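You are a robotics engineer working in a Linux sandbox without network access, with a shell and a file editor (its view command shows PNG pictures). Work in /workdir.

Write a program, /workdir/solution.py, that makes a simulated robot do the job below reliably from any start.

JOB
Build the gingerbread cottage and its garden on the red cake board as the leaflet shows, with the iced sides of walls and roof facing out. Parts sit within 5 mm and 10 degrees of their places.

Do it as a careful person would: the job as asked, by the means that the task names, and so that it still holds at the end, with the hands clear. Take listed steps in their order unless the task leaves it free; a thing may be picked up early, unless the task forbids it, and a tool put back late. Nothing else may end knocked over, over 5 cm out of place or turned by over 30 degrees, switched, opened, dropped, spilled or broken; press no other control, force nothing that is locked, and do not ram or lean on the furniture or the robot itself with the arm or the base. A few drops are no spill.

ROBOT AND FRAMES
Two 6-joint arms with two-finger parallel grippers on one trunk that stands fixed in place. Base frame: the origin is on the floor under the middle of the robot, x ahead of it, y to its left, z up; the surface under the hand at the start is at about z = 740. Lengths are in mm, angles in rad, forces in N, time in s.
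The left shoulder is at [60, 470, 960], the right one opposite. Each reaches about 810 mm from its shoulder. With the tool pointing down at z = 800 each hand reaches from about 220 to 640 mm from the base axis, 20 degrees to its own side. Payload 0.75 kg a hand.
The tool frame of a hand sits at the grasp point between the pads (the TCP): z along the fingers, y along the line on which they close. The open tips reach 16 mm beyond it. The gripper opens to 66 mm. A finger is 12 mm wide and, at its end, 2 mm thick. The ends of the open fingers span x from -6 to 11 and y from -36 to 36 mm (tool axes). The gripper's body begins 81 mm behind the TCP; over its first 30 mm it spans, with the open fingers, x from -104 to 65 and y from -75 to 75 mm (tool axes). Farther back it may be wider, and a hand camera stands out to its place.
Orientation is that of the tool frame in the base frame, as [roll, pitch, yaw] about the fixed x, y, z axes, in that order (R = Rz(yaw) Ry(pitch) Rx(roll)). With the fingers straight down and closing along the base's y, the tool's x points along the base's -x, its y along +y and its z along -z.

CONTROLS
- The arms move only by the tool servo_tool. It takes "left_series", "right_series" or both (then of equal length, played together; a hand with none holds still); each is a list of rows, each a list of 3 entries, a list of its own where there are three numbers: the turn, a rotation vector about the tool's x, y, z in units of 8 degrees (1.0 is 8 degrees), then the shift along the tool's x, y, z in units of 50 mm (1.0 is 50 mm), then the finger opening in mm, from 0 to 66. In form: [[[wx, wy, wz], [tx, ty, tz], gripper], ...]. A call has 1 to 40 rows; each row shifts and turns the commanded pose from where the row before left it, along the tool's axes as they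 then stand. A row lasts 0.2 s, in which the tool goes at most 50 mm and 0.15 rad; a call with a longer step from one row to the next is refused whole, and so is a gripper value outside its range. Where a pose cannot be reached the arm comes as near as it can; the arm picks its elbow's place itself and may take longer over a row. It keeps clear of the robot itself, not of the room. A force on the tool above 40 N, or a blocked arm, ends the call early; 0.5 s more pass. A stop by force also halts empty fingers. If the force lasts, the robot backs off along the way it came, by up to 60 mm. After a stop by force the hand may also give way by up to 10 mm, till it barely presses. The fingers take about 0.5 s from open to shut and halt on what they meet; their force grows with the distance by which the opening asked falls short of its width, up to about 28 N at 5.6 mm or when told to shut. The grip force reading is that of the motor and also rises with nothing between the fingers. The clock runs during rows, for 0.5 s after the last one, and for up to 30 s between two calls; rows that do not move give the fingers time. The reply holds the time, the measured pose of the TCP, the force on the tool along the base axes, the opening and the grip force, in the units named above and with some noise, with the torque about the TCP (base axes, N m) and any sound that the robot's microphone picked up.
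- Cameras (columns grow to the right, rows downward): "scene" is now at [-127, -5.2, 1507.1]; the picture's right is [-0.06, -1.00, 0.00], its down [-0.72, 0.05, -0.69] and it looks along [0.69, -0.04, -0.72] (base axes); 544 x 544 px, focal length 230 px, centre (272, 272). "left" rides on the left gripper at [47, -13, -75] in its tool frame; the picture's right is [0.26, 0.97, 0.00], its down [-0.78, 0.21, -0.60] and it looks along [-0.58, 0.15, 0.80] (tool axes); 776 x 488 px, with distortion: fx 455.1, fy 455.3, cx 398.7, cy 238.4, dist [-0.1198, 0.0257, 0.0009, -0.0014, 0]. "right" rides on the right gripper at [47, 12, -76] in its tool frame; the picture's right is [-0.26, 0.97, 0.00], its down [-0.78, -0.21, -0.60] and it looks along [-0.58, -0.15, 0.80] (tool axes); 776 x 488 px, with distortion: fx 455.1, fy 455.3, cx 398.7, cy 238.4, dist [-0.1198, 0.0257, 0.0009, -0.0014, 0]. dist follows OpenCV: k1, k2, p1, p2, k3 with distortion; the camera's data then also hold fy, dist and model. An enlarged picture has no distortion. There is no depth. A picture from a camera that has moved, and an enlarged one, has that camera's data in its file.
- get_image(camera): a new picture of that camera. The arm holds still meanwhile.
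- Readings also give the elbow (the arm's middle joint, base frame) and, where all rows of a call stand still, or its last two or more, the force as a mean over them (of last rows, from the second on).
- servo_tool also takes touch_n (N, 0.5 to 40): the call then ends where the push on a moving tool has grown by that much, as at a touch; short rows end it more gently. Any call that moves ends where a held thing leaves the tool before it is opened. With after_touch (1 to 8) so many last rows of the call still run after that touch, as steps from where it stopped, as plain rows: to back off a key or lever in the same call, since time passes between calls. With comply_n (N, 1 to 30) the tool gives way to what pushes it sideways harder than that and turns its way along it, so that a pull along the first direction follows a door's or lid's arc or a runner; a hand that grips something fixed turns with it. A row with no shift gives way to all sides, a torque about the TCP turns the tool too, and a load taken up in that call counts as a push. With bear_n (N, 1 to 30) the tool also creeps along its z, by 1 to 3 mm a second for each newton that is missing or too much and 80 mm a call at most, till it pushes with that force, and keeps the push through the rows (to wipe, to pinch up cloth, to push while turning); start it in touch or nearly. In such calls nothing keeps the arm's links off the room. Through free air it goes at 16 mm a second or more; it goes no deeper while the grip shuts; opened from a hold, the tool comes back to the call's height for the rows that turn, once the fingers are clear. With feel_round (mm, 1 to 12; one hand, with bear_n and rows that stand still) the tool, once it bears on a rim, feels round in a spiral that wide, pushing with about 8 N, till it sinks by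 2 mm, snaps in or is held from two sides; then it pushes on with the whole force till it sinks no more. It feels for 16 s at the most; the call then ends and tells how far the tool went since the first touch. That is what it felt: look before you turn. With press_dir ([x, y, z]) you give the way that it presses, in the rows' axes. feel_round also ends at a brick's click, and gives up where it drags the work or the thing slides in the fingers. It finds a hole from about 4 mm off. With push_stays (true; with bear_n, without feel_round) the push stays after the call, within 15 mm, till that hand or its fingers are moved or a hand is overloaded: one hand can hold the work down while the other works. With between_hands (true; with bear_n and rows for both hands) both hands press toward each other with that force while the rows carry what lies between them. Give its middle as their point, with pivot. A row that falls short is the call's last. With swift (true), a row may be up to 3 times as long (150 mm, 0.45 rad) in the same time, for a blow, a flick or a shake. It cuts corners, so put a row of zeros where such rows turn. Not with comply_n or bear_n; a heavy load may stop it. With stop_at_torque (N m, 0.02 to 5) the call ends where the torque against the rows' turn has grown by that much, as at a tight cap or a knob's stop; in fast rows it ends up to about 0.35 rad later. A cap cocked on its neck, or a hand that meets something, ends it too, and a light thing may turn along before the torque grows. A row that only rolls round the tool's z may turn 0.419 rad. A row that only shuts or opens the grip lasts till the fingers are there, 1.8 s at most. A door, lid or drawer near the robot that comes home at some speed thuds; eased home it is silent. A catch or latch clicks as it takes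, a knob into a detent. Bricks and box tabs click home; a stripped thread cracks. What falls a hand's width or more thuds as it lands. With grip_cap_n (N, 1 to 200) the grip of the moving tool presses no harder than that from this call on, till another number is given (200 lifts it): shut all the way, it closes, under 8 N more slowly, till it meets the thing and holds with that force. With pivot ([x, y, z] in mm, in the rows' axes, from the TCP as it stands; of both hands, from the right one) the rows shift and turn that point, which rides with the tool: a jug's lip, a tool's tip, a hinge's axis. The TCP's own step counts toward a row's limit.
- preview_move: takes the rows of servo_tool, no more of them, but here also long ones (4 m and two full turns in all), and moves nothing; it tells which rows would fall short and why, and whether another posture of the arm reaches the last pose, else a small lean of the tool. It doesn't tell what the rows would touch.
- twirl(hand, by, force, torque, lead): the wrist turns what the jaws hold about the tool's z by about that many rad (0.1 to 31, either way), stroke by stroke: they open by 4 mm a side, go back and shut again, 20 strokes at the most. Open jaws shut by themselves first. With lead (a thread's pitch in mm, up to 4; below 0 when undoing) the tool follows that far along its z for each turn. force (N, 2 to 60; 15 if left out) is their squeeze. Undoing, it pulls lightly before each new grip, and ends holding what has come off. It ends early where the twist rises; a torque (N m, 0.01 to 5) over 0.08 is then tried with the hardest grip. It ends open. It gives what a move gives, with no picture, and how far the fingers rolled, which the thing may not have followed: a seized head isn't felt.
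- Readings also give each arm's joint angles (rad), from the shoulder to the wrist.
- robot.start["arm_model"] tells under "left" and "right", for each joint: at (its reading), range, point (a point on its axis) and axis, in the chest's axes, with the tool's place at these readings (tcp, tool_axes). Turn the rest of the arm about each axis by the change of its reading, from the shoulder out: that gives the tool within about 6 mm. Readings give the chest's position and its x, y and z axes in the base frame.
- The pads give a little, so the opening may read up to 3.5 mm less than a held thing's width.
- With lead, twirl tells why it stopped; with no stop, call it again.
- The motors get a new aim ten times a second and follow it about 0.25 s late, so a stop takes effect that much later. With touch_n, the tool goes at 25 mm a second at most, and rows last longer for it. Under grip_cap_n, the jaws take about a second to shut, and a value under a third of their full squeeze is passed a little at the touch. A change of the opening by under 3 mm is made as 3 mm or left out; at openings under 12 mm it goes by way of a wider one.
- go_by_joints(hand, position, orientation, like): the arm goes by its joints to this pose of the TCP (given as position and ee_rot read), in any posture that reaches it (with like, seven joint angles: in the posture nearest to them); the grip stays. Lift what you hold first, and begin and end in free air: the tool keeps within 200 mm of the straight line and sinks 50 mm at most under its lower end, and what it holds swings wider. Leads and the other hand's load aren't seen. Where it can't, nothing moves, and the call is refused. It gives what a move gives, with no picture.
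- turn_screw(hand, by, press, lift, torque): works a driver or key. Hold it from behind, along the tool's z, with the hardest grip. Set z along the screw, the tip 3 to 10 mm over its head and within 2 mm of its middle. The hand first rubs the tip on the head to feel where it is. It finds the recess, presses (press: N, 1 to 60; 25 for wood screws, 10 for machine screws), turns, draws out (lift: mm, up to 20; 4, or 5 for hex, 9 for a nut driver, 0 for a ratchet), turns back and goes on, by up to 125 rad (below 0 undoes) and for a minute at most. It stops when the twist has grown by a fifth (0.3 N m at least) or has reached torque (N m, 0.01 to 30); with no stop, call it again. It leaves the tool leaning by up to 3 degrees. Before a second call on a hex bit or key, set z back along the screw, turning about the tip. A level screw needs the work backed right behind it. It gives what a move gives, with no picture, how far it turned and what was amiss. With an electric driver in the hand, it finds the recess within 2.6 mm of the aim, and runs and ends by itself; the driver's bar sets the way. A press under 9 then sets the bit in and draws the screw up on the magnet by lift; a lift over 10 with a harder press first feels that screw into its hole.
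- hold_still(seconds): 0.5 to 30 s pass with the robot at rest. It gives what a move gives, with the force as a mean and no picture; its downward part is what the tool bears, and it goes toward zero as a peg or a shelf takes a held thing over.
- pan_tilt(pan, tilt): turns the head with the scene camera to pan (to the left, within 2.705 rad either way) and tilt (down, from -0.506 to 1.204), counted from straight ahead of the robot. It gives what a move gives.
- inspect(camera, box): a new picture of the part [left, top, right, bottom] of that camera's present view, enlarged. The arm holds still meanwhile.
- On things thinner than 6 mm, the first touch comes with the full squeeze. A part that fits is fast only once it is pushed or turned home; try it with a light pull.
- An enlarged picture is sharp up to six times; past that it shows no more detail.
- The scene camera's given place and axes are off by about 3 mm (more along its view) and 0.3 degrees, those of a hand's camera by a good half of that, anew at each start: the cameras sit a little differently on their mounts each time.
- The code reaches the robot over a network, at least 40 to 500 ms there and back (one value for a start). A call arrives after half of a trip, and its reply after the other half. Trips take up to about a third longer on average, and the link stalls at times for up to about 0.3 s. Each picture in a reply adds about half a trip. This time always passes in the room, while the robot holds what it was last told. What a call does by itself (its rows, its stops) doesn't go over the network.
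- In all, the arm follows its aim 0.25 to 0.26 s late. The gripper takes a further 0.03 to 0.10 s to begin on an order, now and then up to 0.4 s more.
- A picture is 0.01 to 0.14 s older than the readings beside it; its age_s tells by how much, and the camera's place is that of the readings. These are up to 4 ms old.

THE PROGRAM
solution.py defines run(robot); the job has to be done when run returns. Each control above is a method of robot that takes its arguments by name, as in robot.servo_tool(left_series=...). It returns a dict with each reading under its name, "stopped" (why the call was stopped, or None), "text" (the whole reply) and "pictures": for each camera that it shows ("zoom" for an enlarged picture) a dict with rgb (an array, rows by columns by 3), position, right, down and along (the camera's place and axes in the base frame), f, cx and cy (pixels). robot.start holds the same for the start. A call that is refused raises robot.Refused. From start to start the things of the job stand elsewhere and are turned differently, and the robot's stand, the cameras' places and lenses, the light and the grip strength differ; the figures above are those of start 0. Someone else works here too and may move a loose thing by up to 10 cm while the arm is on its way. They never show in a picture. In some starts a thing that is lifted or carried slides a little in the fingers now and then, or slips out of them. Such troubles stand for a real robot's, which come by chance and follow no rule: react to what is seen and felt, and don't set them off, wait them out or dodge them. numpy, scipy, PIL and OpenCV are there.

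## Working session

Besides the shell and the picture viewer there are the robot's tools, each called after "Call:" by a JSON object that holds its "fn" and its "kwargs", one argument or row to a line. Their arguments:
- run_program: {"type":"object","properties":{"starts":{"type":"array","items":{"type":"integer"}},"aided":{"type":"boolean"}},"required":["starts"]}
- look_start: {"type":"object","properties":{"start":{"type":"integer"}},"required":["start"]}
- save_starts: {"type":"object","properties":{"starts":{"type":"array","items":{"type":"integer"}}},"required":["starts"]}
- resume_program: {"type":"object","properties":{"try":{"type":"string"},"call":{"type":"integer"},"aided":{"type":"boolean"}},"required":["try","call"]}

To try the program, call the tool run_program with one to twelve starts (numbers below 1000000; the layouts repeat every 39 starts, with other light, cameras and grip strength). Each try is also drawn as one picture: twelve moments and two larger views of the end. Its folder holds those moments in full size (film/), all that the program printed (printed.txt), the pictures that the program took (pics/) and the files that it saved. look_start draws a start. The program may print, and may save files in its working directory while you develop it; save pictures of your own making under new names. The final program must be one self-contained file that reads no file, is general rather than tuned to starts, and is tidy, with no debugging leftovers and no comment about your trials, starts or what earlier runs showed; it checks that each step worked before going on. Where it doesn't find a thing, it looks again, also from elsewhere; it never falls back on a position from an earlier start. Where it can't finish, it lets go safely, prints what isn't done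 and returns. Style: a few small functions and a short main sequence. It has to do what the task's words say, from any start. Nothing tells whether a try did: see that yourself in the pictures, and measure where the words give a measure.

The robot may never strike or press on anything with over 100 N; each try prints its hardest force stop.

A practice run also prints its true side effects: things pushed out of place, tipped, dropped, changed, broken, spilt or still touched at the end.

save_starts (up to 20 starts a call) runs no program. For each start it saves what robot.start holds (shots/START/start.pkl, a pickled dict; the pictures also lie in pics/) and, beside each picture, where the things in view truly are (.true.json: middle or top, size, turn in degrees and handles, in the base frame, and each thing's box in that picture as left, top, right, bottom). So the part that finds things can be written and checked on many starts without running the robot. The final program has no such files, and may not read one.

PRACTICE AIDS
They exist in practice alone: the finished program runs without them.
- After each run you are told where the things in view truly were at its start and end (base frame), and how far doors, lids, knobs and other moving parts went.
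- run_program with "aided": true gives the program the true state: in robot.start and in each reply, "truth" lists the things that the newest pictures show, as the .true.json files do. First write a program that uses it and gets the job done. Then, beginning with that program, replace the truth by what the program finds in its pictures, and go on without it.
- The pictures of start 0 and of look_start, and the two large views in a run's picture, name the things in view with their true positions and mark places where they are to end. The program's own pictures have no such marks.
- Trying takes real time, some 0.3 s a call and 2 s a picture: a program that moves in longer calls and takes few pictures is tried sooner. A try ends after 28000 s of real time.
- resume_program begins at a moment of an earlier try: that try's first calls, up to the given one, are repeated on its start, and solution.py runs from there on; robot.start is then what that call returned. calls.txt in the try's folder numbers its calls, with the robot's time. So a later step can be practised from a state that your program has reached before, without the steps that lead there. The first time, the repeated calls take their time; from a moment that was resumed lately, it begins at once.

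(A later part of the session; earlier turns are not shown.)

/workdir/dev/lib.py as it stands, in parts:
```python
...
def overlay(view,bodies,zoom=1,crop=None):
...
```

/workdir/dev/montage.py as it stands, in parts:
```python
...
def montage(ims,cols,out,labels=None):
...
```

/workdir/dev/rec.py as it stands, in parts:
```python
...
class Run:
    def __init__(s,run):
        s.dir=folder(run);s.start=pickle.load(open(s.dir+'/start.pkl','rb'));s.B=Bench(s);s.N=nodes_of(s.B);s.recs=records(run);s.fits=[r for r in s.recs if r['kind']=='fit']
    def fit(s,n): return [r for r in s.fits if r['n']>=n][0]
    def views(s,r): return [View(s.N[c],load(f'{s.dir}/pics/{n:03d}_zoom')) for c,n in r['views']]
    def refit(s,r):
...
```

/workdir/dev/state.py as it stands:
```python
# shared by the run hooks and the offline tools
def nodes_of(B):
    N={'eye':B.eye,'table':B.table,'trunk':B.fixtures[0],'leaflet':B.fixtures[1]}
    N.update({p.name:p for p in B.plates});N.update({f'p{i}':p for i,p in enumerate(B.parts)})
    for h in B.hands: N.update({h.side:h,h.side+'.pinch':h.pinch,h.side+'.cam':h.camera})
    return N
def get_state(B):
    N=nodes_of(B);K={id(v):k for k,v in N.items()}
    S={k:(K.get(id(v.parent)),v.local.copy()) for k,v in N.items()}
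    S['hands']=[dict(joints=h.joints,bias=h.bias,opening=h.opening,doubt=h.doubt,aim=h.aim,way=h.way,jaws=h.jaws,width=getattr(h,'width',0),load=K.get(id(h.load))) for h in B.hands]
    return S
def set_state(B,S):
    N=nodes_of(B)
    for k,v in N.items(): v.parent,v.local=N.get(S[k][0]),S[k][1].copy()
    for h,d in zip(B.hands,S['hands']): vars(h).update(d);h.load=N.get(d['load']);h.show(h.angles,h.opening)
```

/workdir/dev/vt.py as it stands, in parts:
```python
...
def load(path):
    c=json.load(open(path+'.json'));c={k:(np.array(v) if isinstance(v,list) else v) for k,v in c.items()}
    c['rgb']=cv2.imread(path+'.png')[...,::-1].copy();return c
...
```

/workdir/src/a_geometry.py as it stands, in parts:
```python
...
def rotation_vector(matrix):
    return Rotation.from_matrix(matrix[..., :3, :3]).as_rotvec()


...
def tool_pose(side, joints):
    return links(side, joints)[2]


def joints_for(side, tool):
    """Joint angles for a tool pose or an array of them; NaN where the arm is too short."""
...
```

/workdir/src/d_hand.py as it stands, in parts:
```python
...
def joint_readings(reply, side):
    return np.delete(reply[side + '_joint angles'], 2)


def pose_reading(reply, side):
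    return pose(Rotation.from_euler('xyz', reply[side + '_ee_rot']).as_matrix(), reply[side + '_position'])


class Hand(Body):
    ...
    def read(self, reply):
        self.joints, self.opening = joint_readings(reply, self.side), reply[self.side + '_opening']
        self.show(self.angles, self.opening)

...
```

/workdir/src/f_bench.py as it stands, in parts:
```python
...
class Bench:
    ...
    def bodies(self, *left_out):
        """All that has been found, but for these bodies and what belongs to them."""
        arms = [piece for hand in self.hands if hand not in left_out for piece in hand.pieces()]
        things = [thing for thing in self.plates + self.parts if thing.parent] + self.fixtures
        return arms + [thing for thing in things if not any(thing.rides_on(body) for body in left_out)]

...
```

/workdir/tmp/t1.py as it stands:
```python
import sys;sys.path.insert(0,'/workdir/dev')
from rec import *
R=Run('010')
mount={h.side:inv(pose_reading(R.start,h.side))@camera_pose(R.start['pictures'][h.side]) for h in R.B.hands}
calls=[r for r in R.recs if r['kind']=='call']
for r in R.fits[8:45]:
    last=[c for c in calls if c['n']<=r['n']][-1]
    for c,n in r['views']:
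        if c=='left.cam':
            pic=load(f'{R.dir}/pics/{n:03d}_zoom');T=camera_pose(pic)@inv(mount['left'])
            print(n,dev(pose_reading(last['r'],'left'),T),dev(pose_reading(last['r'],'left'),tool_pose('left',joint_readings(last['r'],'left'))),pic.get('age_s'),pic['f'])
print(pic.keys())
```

```bash
cd /workdir && ls runs/010_start28/pics | tr '\n' ' ' | cut -c1-1500; sed -n 12,26p runs/010_start28/calls.txt | cut -c1-200
```

```text
000_left.json 000_left.png 000_right.json 000_right.png 000_scene.json 000_scene.png 004_zoom.json 004_zoom.png 005_zoom.json 005_zoom.png 006_zoom.json 006_zoom.png 007_zoom.json 007_zoom.png 009_zoom.json 009_zoom.png 010_zoom.json 010_zoom.png 014_zoom.json 014_zoom.png 015_zoom.json 015_zoom.png 018_zoom.json 018_zoom.png 022_zoom.json 022_zoom.png 023_zoom.json 023_zoom.png 028_zoom.json 028_zoom.png 029_zoom.json 029_zoom.png 033_zoom.json 033_zoom.png 034_zoom.json 034_zoom.png 039_zoom.json 039_zoom.png 040_zoom.json 040_zoom.png 048_zoom.json 048_zoom.png 049_zoom.json 049_zoom.png 053_zoom.json 053_zoom.png 054_zoom.json 054_zoom.png 055_zoom.json 055_zoom.png 060_zoom.json 060_zoom.png 061_zoom.json 061_zoom.png 062_zoom.json 062_zoom.png 067_zoom.json 067_zoom.png 068_zoom.json 068_zoom.png 069_zoom.json 069_zoom.png 074_zoom.json 074_zoom.png 075_zoom.json 075_zoom.png 076_zoom.json 076_zoom.png 081_zoom.json 081_zoom.png 082_zoom.json 082_zoom.png 083_zoom.json 083_zoom.png 088_zoom.json 088_zoom.png 089_zoom.json 089_zoom.png 090_zoom.json 090_zoom.png 093_zoom.json 093_zoom.png 094_zoom.json 094_zoom.png 095_zoom.json 095_zoom.png 097_zoom.json 097_zoom.png 098_zoom.json 098_zoom.png 099_zoom.json 099_zoom.png 102_zoom.json 102_zoom.png 103_zoom.json 103_zoom.png 104_zoom.json 104_zoom.png 108_zoom.json 108_zoom.png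 109_zoom.json 109_zoom.png 110_zoom.json 110_zoom.png 111_zoom.json 111_zoom.png 117_zoom.json 117_zoom.png 118_zoom.json 118_zoom.png 120_zoom.js
12 19.6 s inspect
13 19.7 s inspect
14 23.6 s servo_tool
15 23.7 s inspect
16 28.1 s servo_tool
17 32.5 s servo_tool
18 32.6 s inspect
19 32.7 s inspect
20 35.3 s servo_tool
21 36.4 s servo_tool
22 37.9 s servo_tool
23 38.0 s inspect
24 38.1 s inspect
25 40.7 s servo_tool
26 41.6 s servo_tool
```

```bash
cd /workdir && python - <<'E'
s=open('dev/rec.py').read()
s=s.replace("s.fits=[r for r in s.recs if r['kind']=='fit']","s.fits=[r for r in s.recs if r['kind']=='fit']\n        s.pic=dict(zip([int(l.split()[0]) for l in open(s.dir+'/calls.txt') if 'inspect' in l],sorted(f[:-4] for f in glob.glob(s.dir+'/pics/*_zoom.png'))))")
s=s.replace("load(f'{s.dir}/pics/{n:03d}_zoom')","load(s.pic[n])")
open('dev/rec.py','w').write(s)
E
sed -i "s/load(f'{R.dir}\/pics\/{n:03d}_zoom')/load(R.pic[n])/" tmp/t1.py; python tmp/t1.py; python dev/rec.py 010 post 3 0.7 76 157
```

```text
19 [-0.3 -0.4 -0.1 -0.   0.2 -0. ] [-0.1  0.  -0.   0.   0.1 -0.1] 0.038 404.0
24 [-0.2 -0.7  0.1  0.   0.  -0. ] [ 0.4  0.2  0.1  0.  -0.  -0. ] 0.027 404.0
29 [-0.4 -0.6 -0.5  0.   0.1  0.1] [-0.6  0.4 -0.2  0.1  0.1 -0. ] 0.038 404.0
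34 [-0.4 -0.5 -0.3 -0.   0.1  0. ] [ 0.1  0.1 -0.2  0.   0.  -0.1] 0.026 404.0
41 [-0.1 -0.3 -0.2  0.   0.1  0.1] [-0.3  0.1 -0.1  0.1  0.1 -0.1] 0.031 404.0
46 [-0.8 -0.4 -0.1  0.1  0.1  0. ] [-0.3 -0.4  0.3 -0.  -0.1 -0.2] 0.048 404.0
52 [-0.6 -0.6 -0.3  0.1  0.2  0. ] [-0.2 -0.4  0.  -0.  -0.  -0. ] 0.031 404.0
58 [-0.4 -0.7 -0.1  0.1  0.1  0. ] [ 0.3 -0.1  0.3 -0.  -0.1  0. ] 0.025 404.0
64 [-0.5 -0.6 -0.   0.1  0.1  0. ] [-0.3 -0.5  0.2 -0.  -0.1 -0. ] 0.036 404.0
70 [-0.8 -0.7  0.1  0.1  0.1  0. ] [-0.4 -0.6  0.6 -0.1 -0.1 -0.1] 0.035 404.0
76 [-0.5 -0.5 -0.   0.1  0.2  0.1] [-0.1 -0.6  0.6 -0.  -0.  -0. ] 0.049 404.0
80 [-0.4 -0.3 -0.3  0.2  0.1  0.1] [ 0.6  0.4  0.1  0.  -0.1  0.1] 0.037 404.0
84 [-0.7 -0.4 -0.3  0.1  0.2  0. ] [-0.4  0.3 -0.9  0.1  0.1 -0. ] 0.034 404.0
88 [-0.3 -0.7 -0.4  0.1  0.2  0.1] [-0.   0.  -0.9  0.  -0.  -0.1] 0.034 404.0
93 [-0.7 -0.6 -0.1  0.1  0.2  0. ] [-0.6 -0.1 -0.2 -0.   0.  -0.1] 0.033 404.0
99 [-0.6 -0.1 -0.2  0.2  0.1  0.1] [-0.1  0.3 -0.2 -0.1  0.   0. ] 0.038 404.0
102 [-0.3 -0.5 -0.1  0.2 -0.2  0. ] [-0.   0.3 -0.2 -0.1  0.1  0.1] 0.04 404.0
107 [-0.4 -0.4 -0.1  0.2  0.1  0.1] [-0.4 -0.  -0.5  0.   0.2 -0. ] 0.029 404.0
111 [-0.8 -0.1 -0.2  0.2 -0.1  0.2] [-0.4 -0.  -0.1 -0.   0.   0.1] 0.039 404.0
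115 [-0.5 -0.2 -0.2  0.2  0.1  0. ] [-0.1  0.  -0.1 -0.   0.  -0.2] 0.035 404.0
121 [-0.5 -0.3 -0.3  0.1  0.2  0. ] [-0.1 -0.  -0.3  0.  -0.  -0.1] 0.023 404.0
127 [-0.5 -0.3 -0.1  0.1  0.2 -0. ] [ 0.5  0.   0.6 -0.1 -0.  -0. ] 0.022 404.0
133 [-0.3 -0.8  0.   0.1  0.1  0. ] [-0.4 -0.  -0.9  0.1  0.  -0. ] 0.032 404.0
139 [-0.7 -0.4 -0.3  0.1  0.1 -0. ] [-0.4 -0.7 -0.  -0.  -0.2 -0.2] 0.053 404.0
145 [-0.5 -0.6 -0.3  0.1  0.2  0.1] [-0.1 -0.6  0.2 -0.  -0.1 -0.1] 0.024 404.0
151 [-0.7 -0.4 -0.2  0.2  0.2  0.1] [ 0.   0.2  0.5  0.  -0.   0.1] 0.039 404.0
157 [-0.6 -0.5 -0.2  0.2  0.1  0.1] [-0.2 -0.3  0.2  0.  -0.1 -0. ] 0.039 404.0
163 [-0.5 -0.6 -0.4  0.2  0.1  0.1] [ 0.9 -0.   0.4 -0.  -0.2  0. ] 0.049 404.0
167 [-0.6 -0.4 -0.3  0.1  0.2  0.1] [-0.  -0.6  0.5 -0.1 -0.   0. ] 0.021 404.0
171 [-0.5 -0.4 -0.   0.2  0.2  0. ] [-0.3 -0.1 -0.2  0.1  0.  -0.1] 0.036 404.0
174 [-0.6 -0.4 -0.2  0.1  0.1  0. ] [ 0.7  0.7 -0.2  0.1 -0.1 -0. ] 0.041 404.0
180 [-0.5 -0.2 -0.   0.1  0.2  0. ] [ 0.5  0.5  0.4  0.  -0.1 -0.1] 0.05 404.0
186 [-0.4 -0.5 -0.   0.1  0.2  0. ] [ 0.1  0.4 -0.7  0.   0.1  0. ] 0.021 404.0
191 [-0.5 -0.4 -0.1  0.2  0.2  0. ] [ 0.6  0.2  0.4 -0.  -0.1 -0. ] 0.037 404.0
197 [-0.8 -0.4 -0.2  0.1  0.2  0. ] [-0.1  0.3 -0.6 -0.   0.1 -0. ] 0.048 404.0
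203 [-0.4 -0.5 -0.1  0.1  0.2  0. ] [ 0.6 -0.1  1.  -0.1 -0.1 -0.1] 0.035 404.0
dict_keys(['position', 'right', 'down', 'along', 'f', 'cx', 'cy', 'age_s', 'rgb'])
```

View /workdir/tmp/a.png

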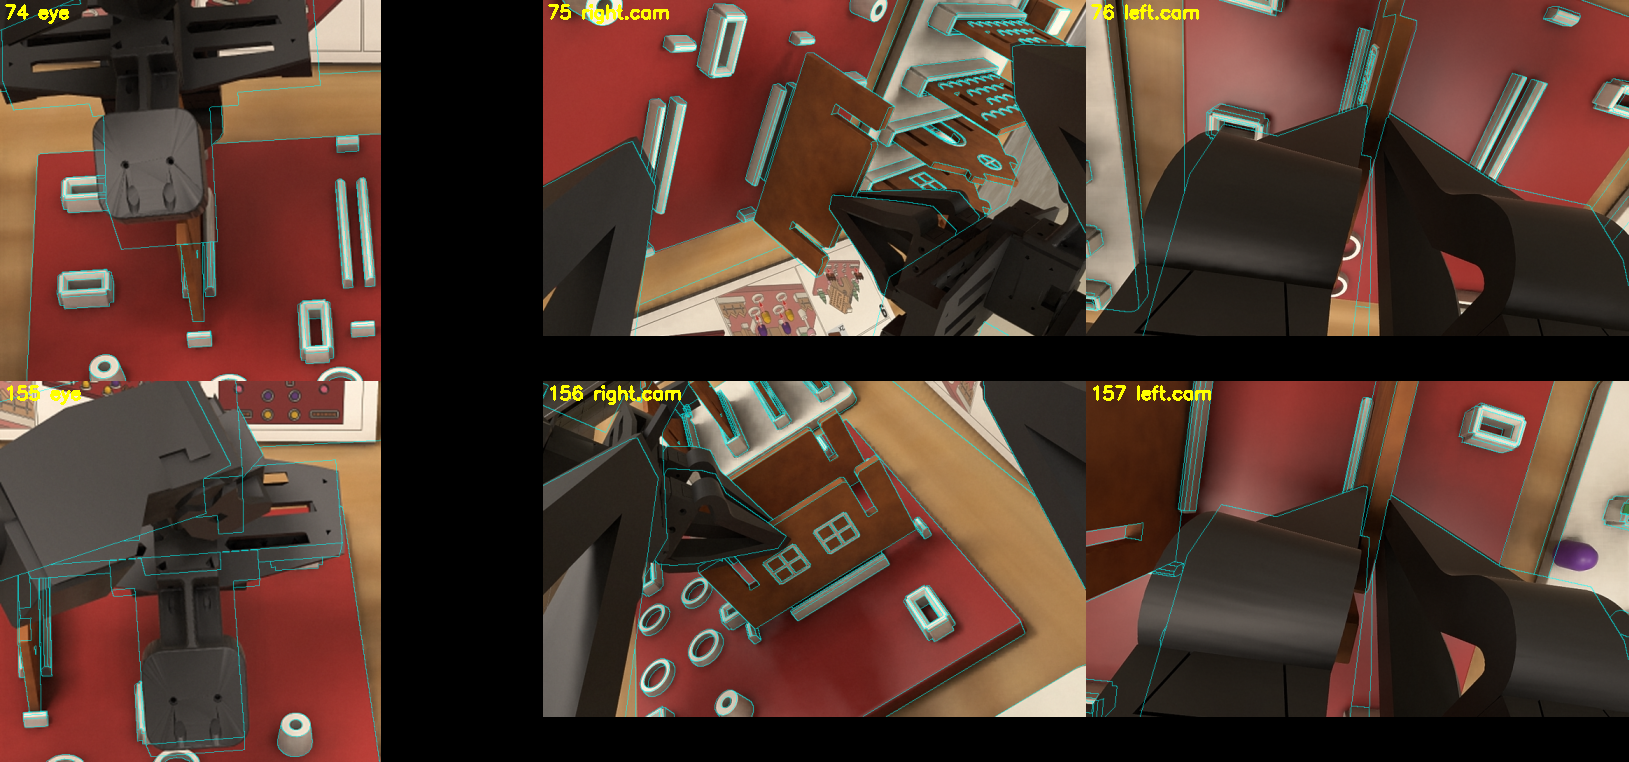

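```bash
cd /workdir && cat > tmp/t2.py <<'E'
import sys;sys.path.insert(0,'/workdir/dev')
from rec import *
R=Run(sys.argv[1]);k=0
calls=[r for r in R.recs if r['kind']=='call']
prev=None
np.set_printoptions(precision=0,suppress=True,linewidth=220,formatter={'float':lambda x:f'{x:5.0f}'})
for c in calls:
    q=joints_for('left',pose_reading(c['r'],'left'));
    if c['side']==['l'] and prev is not None and int(sys.argv[2])<c['n']<int(sys.argv[3]):
        print(c['n'],f"{c['t']-prev[2]:.1f}",'dq',(q-prev[0])*1e3,'da',(c['aims'][0]-prev[1])*1e3,'a-q',(c['aims'][0]-q)*1e3,'F',np.array(c['r']['left_ft_force']))
    prev=(q,c['aims'][0],c['t'])
E
python tmp/t2.py 010 100 230
```

```text
103 2.6 dq [   45    64    26   154  -101  -144] da [   47    66    27   145  -104  -129] a-q [   -1     6     6   -24   -12    10] F [    2     1     2]
104 1.4 dq [    1     6     1   -12    -0    14] da [   -8     4     1   -16    -2    26] a-q [   -9     4     6   -28   -14    21] F [    0    -0     0]
105 1.4 dq [   -2   -11     2    -0    -5    14] da [   -4   -25     1    12    -2    -1] a-q [  -11   -10     6   -16   -11     6] F [    3    -1    -4]
108 1.7 dq [    2    14    -0    31     6   -46] da [    4    32    -6    28    10   -49] a-q [   -9     8    -1   -20    -7     3] F [   -1     1     3]
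109 1.4 dq [   -4    -5    -4   -12     5    13] da [   -4   -24    -6   -14    -3    20] a-q [  -10   -12    -3   -22   -15    10] F [   -0    -1    -3]
112 2.8 dq [    0    -3     1    -7     2     4] da [    0     0     0     0     0     0] a-q [  -10    -9    -4   -15   -17     6] F [   -1    -0    -0]
113 2.5 dq [   -1  -139   -27  -157   101   200] da [   -0  -140   -30  -163   111   208] a-q [   -9   -10    -8   -22    -7    14] F [   -0     0    -4]
116 9.8 dq [  596   316 -1272 -1028   360 -2447] da [  784   952 -1623 -1306   457 -3168] a-q [  179   626  -358  -300    90  -707] F [   -6     6    -4]
117 4.4 dq [  179   627  -377  -295   102  -710] da [    0     0     0     0     0     0] a-q [   -1    -2    19    -5   -12     3] F [   -2     4     2]
122 4.3 dq [  -21   -16    25    75     6    20] da [  -26   -43    31    74     8    28] a-q [   -6   -37    32    -6   -18    13] F [    7   -12    -1]
123 1.9 dq [    1    -4   -12   -11     8    -4] da [   13    -5   -18   -16     1   -13] a-q [    5   -37    26   -12   -24     4] F [   -1     1    -3]
124 1.4 dq [    4    -2    16    -4   -18     2] da [    2    -2    20     3   -14     8] a-q [    3   -37    30    -5   -21    10] F [    9   -12    -2]
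128 3.3 dq [   -3    -4    17    15   -15    15] da [  -13    -4    24    10   -22    20] a-q [   -7   -36    38   -11   -27    15] F [    6    -8    -1]
129 2.0 dq [   -5    -3    28   -13   -20     4] da [   -3    16     4   -17    -4     0] a-q [   -5   -17    15   -15   -12    11] F [    0    -2    -0]
130 1.8 dq [    3     0   -33     3    27     0] da [   12     9   -30    12    17   -11] a-q [    4    -9    18    -6   -22    -0] F [   -4     7     0]
134 3.2 dq [    1     0    34   -13   -41    -0] da [    0   -26    53   -14   -45     1] a-q [    3   -35    37    -7   -26     1] F [    7   -11    -2]
135 1.6 dq [    0    -6    20    15    -6     3] da [    0    -4    10    14     5    11] a-q [    2   -34    27    -9   -14     9] F [    6   -10    -3]
136 1.6 dq [   -1    -0   -19   -15    19     1] da [  -10    11   -25   -16    10    -5] a-q [   -7   -22    22   -11   -23     3] F [   -2     5    -2]
140 2.8 dq [   -1     0    20     9   -29    -2] da [   -1   -12    25    12   -24    -8] a-q [   -8   -34    27    -7   -17    -3] F [    7   -10    -3]
141 1.4 dq [   -0    -3    -2    -7    11    -0] da [    7    -1   -18   -14    16     6] a-q [   -1   -32    11   -14   -12     3] F [    1     0    -4]
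142 1.5 dq [    2    -1    -9    -4    -1     2] da [    5    12    -3     7   -10     6] a-q [    2   -19    17    -4   -21     7] F [   -2     5    -2]
146 3.7 dq [    1     4     9     5    -5     0] da [    0    14    19     1    -1   -10] a-q [    1    -9    27    -8   -18    -3] F [    2    -4     1]
147 1.4 dq [   -0     2   -20    -5    22    -7] da [    0     1   -19   -11    12    -3] a-q [    2   -10    27   -14   -28     2] F [   -6    10    -0]
148 1.6 dq [   -0     1    19    -2   -26     4] da [    0   -24    29     1   -25    15] a-q [    2   -36    36   -11   -27    12] F [    3    -5    -2]
152 3.0 dq [   -0    -8     5    -5    -5     1] da [    2    -6   -14    -3     8    -9] a-q [    4   -33    17    -9   -14     2] F [    4    -6    -4]
153 1.1 dq [    2     1   -17    11    17    -3] da [    2    -1    -4    10     5    -4] a-q [    4   -35    31   -10   -26     2] F [   -1     0    -3]
154 2.2 dq [    1    -1    33   -15   -29     7] da [    1    15    21   -16   -13    12] a-q [    4   -19    18   -11    -9     7] F [    5    -8    -1]
158 2.8 dq [    1     1   -43     8    41    -9] da [    0    12   -41    15    31   -18] a-q [    3    -8    20    -4   -20    -2] F [   -6     9    -1]
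159 1.8 dq [    1     2    21     3   -26     1] da [    0     4    25    -3   -21    13] a-q [    2    -6    25   -10   -15    10] F [    1    -1     0]
160 1.5 dq [   -1     1   -10   -10    17     2] da [   -9     2   -20   -10    17     1] a-q [   -6    -4    15   -10   -15     9] F [   -7     9     1]
164 3.7 dq [   -1     7    18    -6   -34     9] da [   -3    12    28    -0   -36     8] a-q [   -8     0    25    -5   -17     8] F [   -1     0     4]
168 3.5 dq [   -0   -10    32     6   -30     8] da [   -1   -27    30    11   -32     9] a-q [   -9   -17    23    -0   -18     9] F [    3    -7     3]
172 4.2 dq [  -21   -24   -62    89    87   -83] da [  -20   -44   -66    82    89   -97] a-q [   -8   -36    19    -6   -17    -5] F [    2    -4    -4]
176 1.5 dq [   37    -5    30  -142    -0    91] da [   46    -9    39  -148     1   107] a-q [    3   -35    27   -12   -13    11] F [    8   -11    -2]
181 4.5 dq [  -24    70  -138   110    81   -82] da [  -35    91  -137   122    75   -97] a-q [   -9   -15    30    -0   -22    -5] F [   -7    10     0]
182 1.4 dq [   -4     0    16     8   -12    -6] da [   -3    -5    25     4   -13    -6] a-q [   -8   -20    40    -4   -23    -4] F [    3    -6     0]
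183 2.2 dq [    0    -2    -0    -6    18    -6] da [    9   -20    -5   -11    11    -1] a-q [    1   -38    35    -8   -30     1] F [   -1     2    -3]
187 3.8 dq [    3     5     8    -6   -37    16] da [    3    31    10    -2   -31    24] a-q [    1   -12    37    -4   -25     9] F [   -1    -0     1]
188 1.4 dq [   -1     5    -0     8    14     0] da [   -2     4    -9    13    17   -12] a-q [   -0   -12    28     0   -22    -4] F [   -6    11    -0]
192 3.3 dq [    0    -0     6    -9   -19    -3] da [    1   -25    21   -15   -25    -0] a-q [    0   -37    43    -6   -27    -1] F [    5    -9    -2]
193 1.6 dq [   -3    -4    21    12    -7     1] da [  -10    -5    10     9    -3    12] a-q [   -7   -38    33    -9   -23    10] F [    0    -0    -2]
194 1.6 dq [    1     0   -24   -12    14     4] da [   11    12   -27   -18    13     2] a-q [    4   -26    30   -14   -24     8] F [   -4     6    -1]
198 2.8 dq [    1   -10    42     3   -39     1] da [    1   -24    51     9   -39     2] a-q [    4   -40    38    -9   -24     9] F [    9   -11    -2]
199 1.2 dq [    0    -9    14     2     5     1] da [   -4    -6     3     2     8    -2] a-q [   -1   -37    27    -9   -22     6] F [    2    -3    -3]
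200 1.6 dq [    1     1    -8    -6   -17     2] da [   -4    25   -23    -6    -9    -2] a-q [   -5   -13    13    -9   -13     1] F [   -2     4    -1]
204 3.4 dq [    0    17   -45    -4    57   -13] da [    9    22   -39    -1    51   -14] a-q [    3    -8    19    -6   -19    -0] F [   -7    11     0]
205 1.6 dq [    1     6    -4    12   -14     3] da [    2     3    18    10   -20    14] a-q [    4   -11    40    -8   -25    11] F [    1     0     1]
206 1.4 dq [    0    -1    14   -11    -1     2] da [   -1   -14     8   -13     4    -8] a-q [    3   -25    34   -10   -20     1] F [    0    -0    -1]
210 3.3 dq [    0    -0    -1     7    -9     6] da [   -7   -14    -3    15    -7    10] a-q [   -5   -38    31    -2   -17     5] F [    7   -12    -2]
211 1.3 dq [   -1    -3    -2    -0    18    -5] da [   -4    -4   -10    -8    14    -9] a-q [   -8   -39    23   -10   -21     1] F [   -1    -1    -3]
212 1.8 dq [   -0     0    -3     0   -16     2] da [   -1    21    -3     2   -16    11] a-q [   -9   -19    23    -8   -21    10] F [   -2     4    -0]
216 3.1 dq [   -1     2   -14     8    24     1] da [   -0    12   -18     8    29   -13] a-q [   -8    -9    19    -7   -17    -4] F [   -8    11     1]
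217 1.4 dq [   -0     5     4   -14   -13    -3] da [   10     3    15   -14   -13    -1] a-q [    2   -11    30    -7   -17    -2] F [    2    -2     1]
218 1.3 dq [    2    -1    -4    15    14    -2] da [    3     2   -20    19    17    -1] a-q [    3    -8    14    -3   -14    -1] F [   -6    10     0]
222 3.7 dq [   -2    10    26   -11   -44    19] da [  -12     1    46   -14   -55    23] a-q [   -7   -17    34    -6   -26     4] F [    3    -4     1]
226 3.3 dq [   -6   -20    40    14   -38    -5] da [   -4   -40    35    20   -34   -13] a-q [   -5   -37    29     0   -21    -5] F [    6    -8    -3]
```

```bash
cd /workdir && sed -i "s/q=joints_for('left',pose_reading(c\['r'\],'left'));/q=joint_readings(c['r'],'left')/" tmp/t2.py; python tmp/t2.py 010 121 230
```

```text
122 4.3 dq [  -21   -16    25    74     7    21] da [  -26   -43    31    74     8    28] a-q [   -6   -36    32    -5   -17    13] F [    7   -12    -1]
123 1.9 dq [    2    -3   -14    -9     9    -4] da [   13    -5   -18   -16     1   -13] a-q [    5   -38    28   -13   -25     4] F [   -1     1    -3]
124 1.4 dq [    3    -4    17    -4   -19     2] da [    2    -2    20     3   -14     8] a-q [    4   -36    31    -6   -20    11] F [    9   -12    -2]
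128 3.3 dq [   -1    -5    20    13   -18    17] da [  -13    -4    24    10   -22    20] a-q [   -8   -35    35    -9   -24    14] F [    6    -8    -1]
129 2.0 dq [   -6     0    22   -13   -15     2] da [   -3    16     4   -17    -4     0] a-q [   -5   -19    18   -13   -14    12] F [    0    -2    -0]
130 1.8 dq [    4     0   -29     4    24     2] da [   12     9   -30    12    17   -11] a-q [    3   -10    17    -5   -21    -1] F [   -4     7     0]
134 3.2 dq [    0     0    31   -12   -40    -2] da [    0   -26    53   -14   -45     1] a-q [    3   -36    39    -8   -26     2] F [    7   -11    -2]
135 1.6 dq [    2    -5    23    14    -7     3] da [    0    -4    10    14     5    11] a-q [    1   -35    26    -8   -14    10] F [    6   -10    -3]
136 1.6 dq [    0    -2   -18   -16    16     2] da [  -10    11   -25   -16    10    -5] a-q [   -9   -22    20    -8   -19     3] F [   -2     5    -2]
140 2.8 dq [   -2     0    19    10   -28    -3] da [   -1   -12    25    12   -24    -8] a-q [   -8   -33    26    -6   -15    -2] F [    7   -10    -3]
141 1.4 dq [    0    -2    -3    -7    14     0] da [    7    -1   -18   -14    16     6] a-q [   -1   -32    11   -13   -13     3] F [    1     0    -4]
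142 1.5 dq [    2     0   -11    -3    -2     1] da [    5    12    -3     7   -10     6] a-q [    1   -20    20    -3   -21     8] F [   -2     5    -2]
146 3.7 dq [    0     2    14     5    -7     0] da [    0    14    19     1    -1   -10] a-q [    1    -8    24    -7   -15    -2] F [    2    -4     1]
147 1.4 dq [    0     3   -24    -5    25    -7] da [    0     1   -19   -11    12    -3] a-q [    2   -11    29   -13   -28     2] F [   -6    10    -0]
148 1.6 dq [    0     0    21    -2   -25     6] da [    0   -24    29     1   -25    15] a-q [    2   -35    37   -10   -28    12] F [    3    -5    -2]
152 3.0 dq [    0    -5     2    -5    -3     0] da [    2    -6   -14    -3     8    -9] a-q [    4   -36    21    -9   -17     2] F [    4    -6    -4]
153 1.1 dq [    1    -2   -13    10    12    -4] da [    2    -1    -4    10     5    -4] a-q [    4   -34    29    -8   -24     3] F [   -1     0    -3]
154 2.2 dq [    2     0    32   -15   -28     9] da [    1    15    21   -16   -13    12] a-q [    3   -19    18    -9    -9     6] F [    5    -8    -1]
158 2.8 dq [    0     0   -42     8    40   -11] da [    0    12   -41    15    31   -18] a-q [    3    -7    20    -2   -18    -1] F [   -6     9    -1]
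159 1.8 dq [    2     2    21     4   -26     2] da [    0     4    25    -3   -21    13] a-q [    2    -5    24    -9   -14    10] F [    1    -1     0]
160 1.5 dq [   -2     2   -12   -11    17     2] da [   -9     2   -20   -10    17     1] a-q [   -5    -5    16    -8   -14     8] F [   -7     9     1]
164 3.7 dq [    0     7    17    -3   -33     9] da [   -3    12    28    -0   -36     8] a-q [   -8    -0    27    -5   -17     7] F [   -1     0     4]
168 3.5 dq [    0    -9    32     5   -28     5] da [   -1   -27    30    11   -32     9] a-q [  -10   -18    25     0   -20    11] F [    3    -7     3]
172 4.2 dq [  -23   -26   -58    87    84   -82] da [  -20   -44   -66    82    89   -97] a-q [   -7   -36    17    -4   -15    -4] F [    2    -4    -4]
176 1.5 dq [   37    -7    34  -143    -2    91] da [   46    -9    39  -148     1   107] a-q [    3   -33    26   -11   -12    12] F [    8   -11    -2]
181 4.5 dq [  -23    69  -138   110    82   -81] da [  -35    91  -137   122    75   -97] a-q [  -10   -11    26     1   -20    -4] F [   -7    10     0]
182 1.4 dq [   -5     2    14     7   -12    -5] da [   -3    -5    25     4   -13    -6] a-q [   -8   -18    37    -1   -21    -5] F [    3    -6     0]
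183 2.2 dq [    0     0    -1    -3    19    -7] da [    9   -20    -5   -11    11    -1] a-q [    1   -38    33    -9   -29     2] F [   -1     2    -3]
187 3.8 dq [    2     5     7    -7   -36    16] da [    3    31    10    -2   -31    24] a-q [    3   -12    36    -4   -25    10] F [   -1    -0     1]
188 1.4 dq [    0     4     0     7    12     0] da [   -2     4    -9    13    17   -12] a-q [    1   -11    27     1   -20    -3] F [   -6    11    -0]
192 3.3 dq [    2     2     3    -9   -16    -2] da [    1   -25    21   -15   -25    -0] a-q [   -1   -38    45    -5   -29    -1] F [    5    -9    -2]
193 1.6 dq [   -4    -6    25    12   -10     0] da [  -10    -5    10     9    -3    12] a-q [   -7   -37    30    -8   -22    11] F [    0    -0    -2]
194 1.6 dq [    0    -1   -21   -10    12     5] da [   11    12   -27   -18    13     2] a-q [    5   -24    24   -15   -20     8] F [   -4     6    -1]
198 2.8 dq [    2    -7    36     1   -35     2] da [    1   -24    51     9   -39     2] a-q [    4   -41    39    -7   -24     8] F [    9   -11    -2]
199 1.2 dq [    0    -9    14     2     5     0] da [   -4    -6     3     2     8    -2] a-q [   -0   -38    28    -8   -21     5] F [    2    -3    -3]
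200 1.6 dq [    0    -2    -7    -5   -19     0] da [   -4    25   -23    -6    -9    -2] a-q [   -5   -11    12    -9   -11     3] F [   -2     4    -1]
204 3.4 dq [    0    19   -45    -4    59   -12] da [    9    22   -39    -1    51   -14] a-q [    4    -8    18    -6   -19     1] F [   -7    11     0]
205 1.6 dq [    2     4    -2     9   -15     5] da [    2     3    18    10   -20    14] a-q [    4   -10    38    -5   -24     9] F [    1     0     1]
206 1.4 dq [    0     2    11    -9     1     0] da [   -1   -14     8   -13     4    -8] a-q [    3   -25    35   -10   -21     1] F [    0    -0    -1]
210 3.3 dq [    0     0     1     9   -12     5] da [   -7   -14    -3    15    -7    10] a-q [   -4   -39    31    -3   -15     6] F [    7   -12    -2]
211 1.3 dq [    0    -6     0    -2    18    -5] da [   -4    -4   -10    -8    14    -9] a-q [   -8   -37    21   -10   -19     2] F [   -1    -1    -3]
212 1.8 dq [    0     0     0     0   -18     4] da [   -1    21    -3     2   -16    11] a-q [   -9   -16    19    -8   -17     9] F [   -2     4    -0]
216 3.1 dq [   -2     6   -21     9    30    -2] da [   -0    12   -18     8    29   -13] a-q [   -7   -10    22    -8   -18    -1] F [   -8    11     1]
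217 1.4 dq [    0     1    11   -17   -18     0] da [   10     3    15   -14   -13    -1] a-q [    2    -8    25    -5   -13    -2] F [    2    -2     1]
218 1.3 dq [    2     0    -5    17    16    -2] da [    3     2   -20    19    17    -1] a-q [    3    -6    10    -3   -12    -1] F [   -6    10     0]
222 3.7 dq [   -2    13    22   -12   -44    19] da [  -12     1    46   -14   -55    23] a-q [   -7   -18    34    -5   -23     3] F [    3    -4     1]
226 3.3 dq [   -5   -21    39    14   -36    -5] da [   -4   -40    35    20   -34   -13] a-q [   -6   -37    30     1   -20    -5] F [    6    -8    -3]
```

```bash
cd /workdir && cat > tmp/t3.py <<'E'
import sys;sys.path.insert(0,'/workdir/dev')
from rec import *
R=Run(sys.argv[1]);k=0
calls=[r for r in R.recs if r['kind']=='call']
prev=None
np.set_printoptions(linewidth=220,formatter={'float':lambda x:f'{x:5.0f}'})
def jac(side,q):
    T=tool_pose(side,q);S=tool_pose(side,q+np.eye(6)*1e-5)
    return np.hstack([(S[:,:3,3]-T[:3,3])/1e3,rotation_vector(S@inv(T))])/1e-5
A=[];Tq=[]
for c in calls:
    q=joint_readings(c['r'],'left')
    if c['side']==['l'] and prev is not None and int(sys.argv[2])<c['n']<int(sys.argv[3]):
        tau=-jac('left',q)@np.r_[c['r']['left_ft_force'],c['r']['left_ft_torque']]
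        print(c['n'],f"{c['t']-prev[2]:.1f}",'dq',(q-prev[0])*1e3,'da',(c['aims'][0]-prev[1])*1e3,'a-q',(c['aims'][0]-q)*1e3,'tau',tau*100)
        A.append((c['aims'][0]-q));Tq.append(tau)
    prev=(q,c['aims'][0],c['t'])
A=np.array(A);Tq=np.array(Tq)
for j in range(6): print(j,np.corrcoef(A[:,j],Tq[:,j])[0,1].round(2),np.polyfit(A[:,j],Tq[:,j],1)[0].round(1))
E
python tmp/t3.py 010 121 230
```

```text
122 4.3 dq [  -21   -16    25    74     7    21] da [  -26   -43    31    74     8    28] a-q [   -6   -36    32    -5   -17    13] tau [ -170    81   269   -12   260     7]
123 1.9 dq [    2    -3   -14    -9     9    -4] da [   13    -5   -18   -16     1   -13] a-q [    5   -38    28   -13   -25     4] tau [  -22  -200  -129   -39   -34   -10]
124 1.4 dq [    3    -4    17    -4   -19     2] da [    2    -2    20     3   -14     8] a-q [    4   -36    31    -6   -20    11] tau [  -56    82   290    16   277     6]
128 3.3 dq [   -1    -5    20    13   -18    17] da [  -13    -4    24    10   -22    20] a-q [   -8   -35    35    -9   -24    14] tau [  -32    40   192    16   186     8]
129 2.0 dq [   -6     0    22   -13   -15     2] da [   -3    16     4   -17    -4     0] a-q [   -5   -19    18   -13   -14    12] tau [  -68     1    30   -23    37    -3]
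130 1.8 dq [    4     0   -29     4    24     2] da [   12     9   -30    12    17   -11] a-q [    3   -10    17    -5   -21    -1] tau [   62   -90  -192   -10  -165     1]
134 3.2 dq [    0     0    31   -12   -40    -2] da [    0   -26    53   -14   -45     1] a-q [    3   -36    39    -8   -26     2] tau [  -81    60   244     0   230    -0]
135 1.6 dq [    2    -5    23    14    -7     3] da [    0    -4    10    14     5    11] a-q [    1   -35    26    -8   -14    10] tau [  -99   -25   193    -0   219     9]
136 1.6 dq [    0    -2   -18   -16    16     2] da [  -10    11   -25   -16    10    -5] a-q [   -9   -22    20    -8   -19     3] tau [   81  -207  -208   -11  -115    -1]
140 2.8 dq [   -2     0    19    10   -28    -3] da [   -1   -12    25    12   -24    -8] a-q [   -8   -33    26    -6   -15    -2] tau [  -53   -20   206     5   222    -6]
141 1.4 dq [    0    -2    -3    -7    14     0] da [    7    -1   -18   -14    16     6] a-q [   -1   -32    11   -13   -13     3] tau [   48  -212  -108   -13    -7    -3]
142 1.5 dq [    2     0   -11    -3    -2     1] da [    5    12    -3     7   -10     6] a-q [    1   -20    20    -3   -21     8] tau [   74  -176  -195    -7  -123     3]
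146 3.7 dq [    0     2    14     5    -7     0] da [    0    14    19     1    -1   -10] a-q [    1    -8    24    -7   -15    -2] tau [  -46   103   120     4    72    -1]
147 1.4 dq [    0     3   -24    -5    25    -7] da [    0     1   -19   -11    12    -3] a-q [    2   -11    29   -13   -28     2] tau [   91  -173  -289   -20  -219    -9]
148 1.6 dq [    0     0    21    -2   -25     6] da [    0   -24    29     1   -25    15] a-q [    2   -35    37   -10   -28    12] tau [  -30   -69    63    -5   105     3]
152 3.0 dq [    0    -5     2    -5    -3     0] da [    2    -6   -14    -3     8    -9] a-q [    4   -36    21    -9   -17     2] tau [  -63  -128    49   -20   117    -3]
153 1.1 dq [    1    -2   -13    10    12    -4] da [    2    -1    -4    10     5    -4] a-q [    4   -34    29    -8   -24     3] tau [   -8  -218  -129   -27   -25    -7]
154 2.2 dq [    2     0    32   -15   -28     9] da [    1    15    21   -16   -13    12] a-q [    3   -19    18    -9    -9     6] tau [  -66    59   203     0   179     1]
158 2.8 dq [    0     0   -42     8    40   -11] da [    0    12   -41    15    31   -18] a-q [    3    -7    20    -2   -18    -1] tau [   90  -172  -279   -13  -213    -5]
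159 1.8 dq [    2     2    21     4   -26     2] da [    0     4    25    -3   -21    13] a-q [    2    -5    24    -9   -14    10] tau [  -12    31    40    15    24    10]
160 1.5 dq [   -2     2   -12   -11    17     2] da [   -9     2   -20   -10    17     1] a-q [   -5    -5    16    -8   -14     8] tau [   18   -97  -244   -27  -205    -1]
164 3.7 dq [    0     7    17    -3   -33     9] da [   -3    12    28    -0   -36     8] a-q [   -8    -0    27    -5   -17     7] tau [  -50   202    95    25    -5     8]
168 3.5 dq [    0    -9    32     5   -28     5] da [   -1   -27    30    11   -32     9] a-q [  -10   -18    25     0   -20    11] tau [ -109   289   289    34   146     7]
172 4.2 dq [  -23   -26   -58    87    84   -82] da [  -20   -44   -66    82    89   -97] a-q [   -7   -36    17    -4   -15    -4] tau [  -54  -168    -3   -21    87    -2]
176 1.5 dq [   37    -7    34  -143    -2    91] da [   46    -9    39  -148     1   107] a-q [    3   -33    26   -11   -12    12] tau [  -80    10   235     4   244     2]
181 4.5 dq [  -23    69  -138   110    82   -81] da [  -35    91  -137   122    75   -97] a-q [  -10   -11    26     1   -20    -4] tau [   60  -112  -258   -10  -241    -7]
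182 1.4 dq [   -5     2    14     7   -12    -5] da [   -3    -5    25     4   -13    -6] a-q [   -8   -18    37    -1   -21    -5] tau [  -84    89   142   -10   114    -4]
183 2.2 dq [    0     0    -1    -3    19    -7] da [    9   -20    -5   -11    11    -1] a-q [    1   -38    33    -9   -29     2] tau [   39  -208  -150   -22   -56    -6]
187 3.8 dq [    2     5     7    -7   -36    16] da [    3    31    10    -2   -31    24] a-q [    3   -12    36    -4   -25    10] tau [  -42    78    34   -10    -4     3]
188 1.4 dq [    0     4     0     7    12     0] da [   -2     4    -9    13    17   -12] a-q [    1   -11    27     1   -20    -3] tau [  122  -171  -290    12  -241     4]
192 3.3 dq [    2     2     3    -9   -16    -2] da [    1   -25    21   -15   -25    -0] a-q [   -1   -38    45    -5   -29    -1] tau [  -88    10   161   -19   179    -6]
193 1.6 dq [   -4    -6    25    12   -10     0] da [  -10    -5    10     9    -3    12] a-q [   -7   -37    30    -8   -22    11] tau [  -27  -153   -78    -8    -1    12]
194 1.6 dq [    0    -1   -21   -10    12     5] da [   11    12   -27   -18    13     2] a-q [    5   -24    24   -15   -20     8] tau [   43  -171  -199   -15  -131     4]
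198 2.8 dq [    2    -7    36     1   -35     2] da [    1   -24    51     9   -39     2] a-q [    4   -41    39    -7   -24     8] tau [    1    53   256    33   252    10]
199 1.2 dq [    0    -9    14     2     5     0] da [   -4    -6     3     2     8    -2] a-q [   -0   -38    28    -8   -21     5] tau [  -22  -157   -30   -14    55     1]
200 1.6 dq [    0    -2    -7    -5   -19     0] da [   -4    25   -23    -6    -9    -2] a-q [   -5   -11    12    -9   -11     3] tau [   71   -94  -119     2   -80     1]
204 3.4 dq [    0    19   -45    -4    59   -12] da [    9    22   -39    -1    51   -14] a-q [    4    -8    18    -6   -19     1] tau [   87  -151  -279   -19  -236   -10]
205 1.6 dq [    2     4    -2     9   -15     5] da [    2     3    18    10   -20    14] a-q [    4   -10    38    -5   -24     9] tau [   36    79    45    22     6    10]
206 1.4 dq [    0     2    11    -9     1     0] da [   -1   -14     8   -13     4    -8] a-q [    3   -25    35   -10   -21     1] tau [   -4   -58   -22   -12     9    -4]
210 3.3 dq [    0     0     1     9   -12     5] da [   -7   -14    -3    15    -7    10] a-q [   -4   -39    31    -3   -15     6] tau [ -125    32   244    -6   261     8]
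211 1.3 dq [    0    -6     0    -2    18    -5] da [   -4    -4   -10    -8    14    -9] a-q [   -8   -37    21   -10   -19     2] tau [  -72  -190   -94   -42     1    -9]
212 1.8 dq [    0     0     0     0   -18     4] da [   -1    21    -3     2   -16    11] a-q [   -9   -16    19    -8   -17     9] tau [   48   -79  -110     6   -80     8]
216 3.1 dq [   -2     6   -21     9    30    -2] da [   -0    12   -18     8    29   -13] a-q [   -7   -10    22    -8   -18    -1] tau [   44  -120  -270   -18  -246    -6]
217 1.4 dq [    0     1    11   -17   -18     0] da [   10     3    15   -14   -13    -1] a-q [    2    -8    25    -5   -13    -2] tau [   30    88    97     8    56   -11]
218 1.3 dq [    2     0    -5    17    16    -2] da [    3     2   -20    19    17    -1] a-q [    3    -6    10    -3   -12    -1] tau [   91  -129  -252    -1  -221    -7]
222 3.7 dq [   -2    13    22   -12   -44    19] da [  -12     1    46   -14   -55    23] a-q [   -7   -18    34    -5   -23     3] tau [  -33   146   161     9    99    10]
226 3.3 dq [   -5   -21    39    14   -36    -5] da [   -4   -40    35    20   -34   -13] a-q [   -6   -37    30     1   -20    -5] tau [   -8   -16   173    17   195    -6]
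0 0.21 27.9
1 0.15 14.6
2 0.51 118.9
3 0.38 16.9
4 0.02 6.0
5 0.69 8.4
```

```bash
cd /workdir; cat > tmp/t4.py <<'E'
import sys;sys.path.insert(0,'/workdir/dev')
from rec import *
R=Run('010');ims=[]
for n,i in((9,1),(34,1),(76,2),(13,1),(76,1),(234,1)):
    r=R.fit(n);set_state(R.B,r['post']);v=R.views(r)[i];v.rgb=(255*(v.rgb/255.)**.55).astype(np.uint8);ims.append(overlay(v,R.B.bodies()))
montage(ims,2,'/workdir/tmp/a.png')
E
python tmp/t4.py
```

```text
(no output)
```

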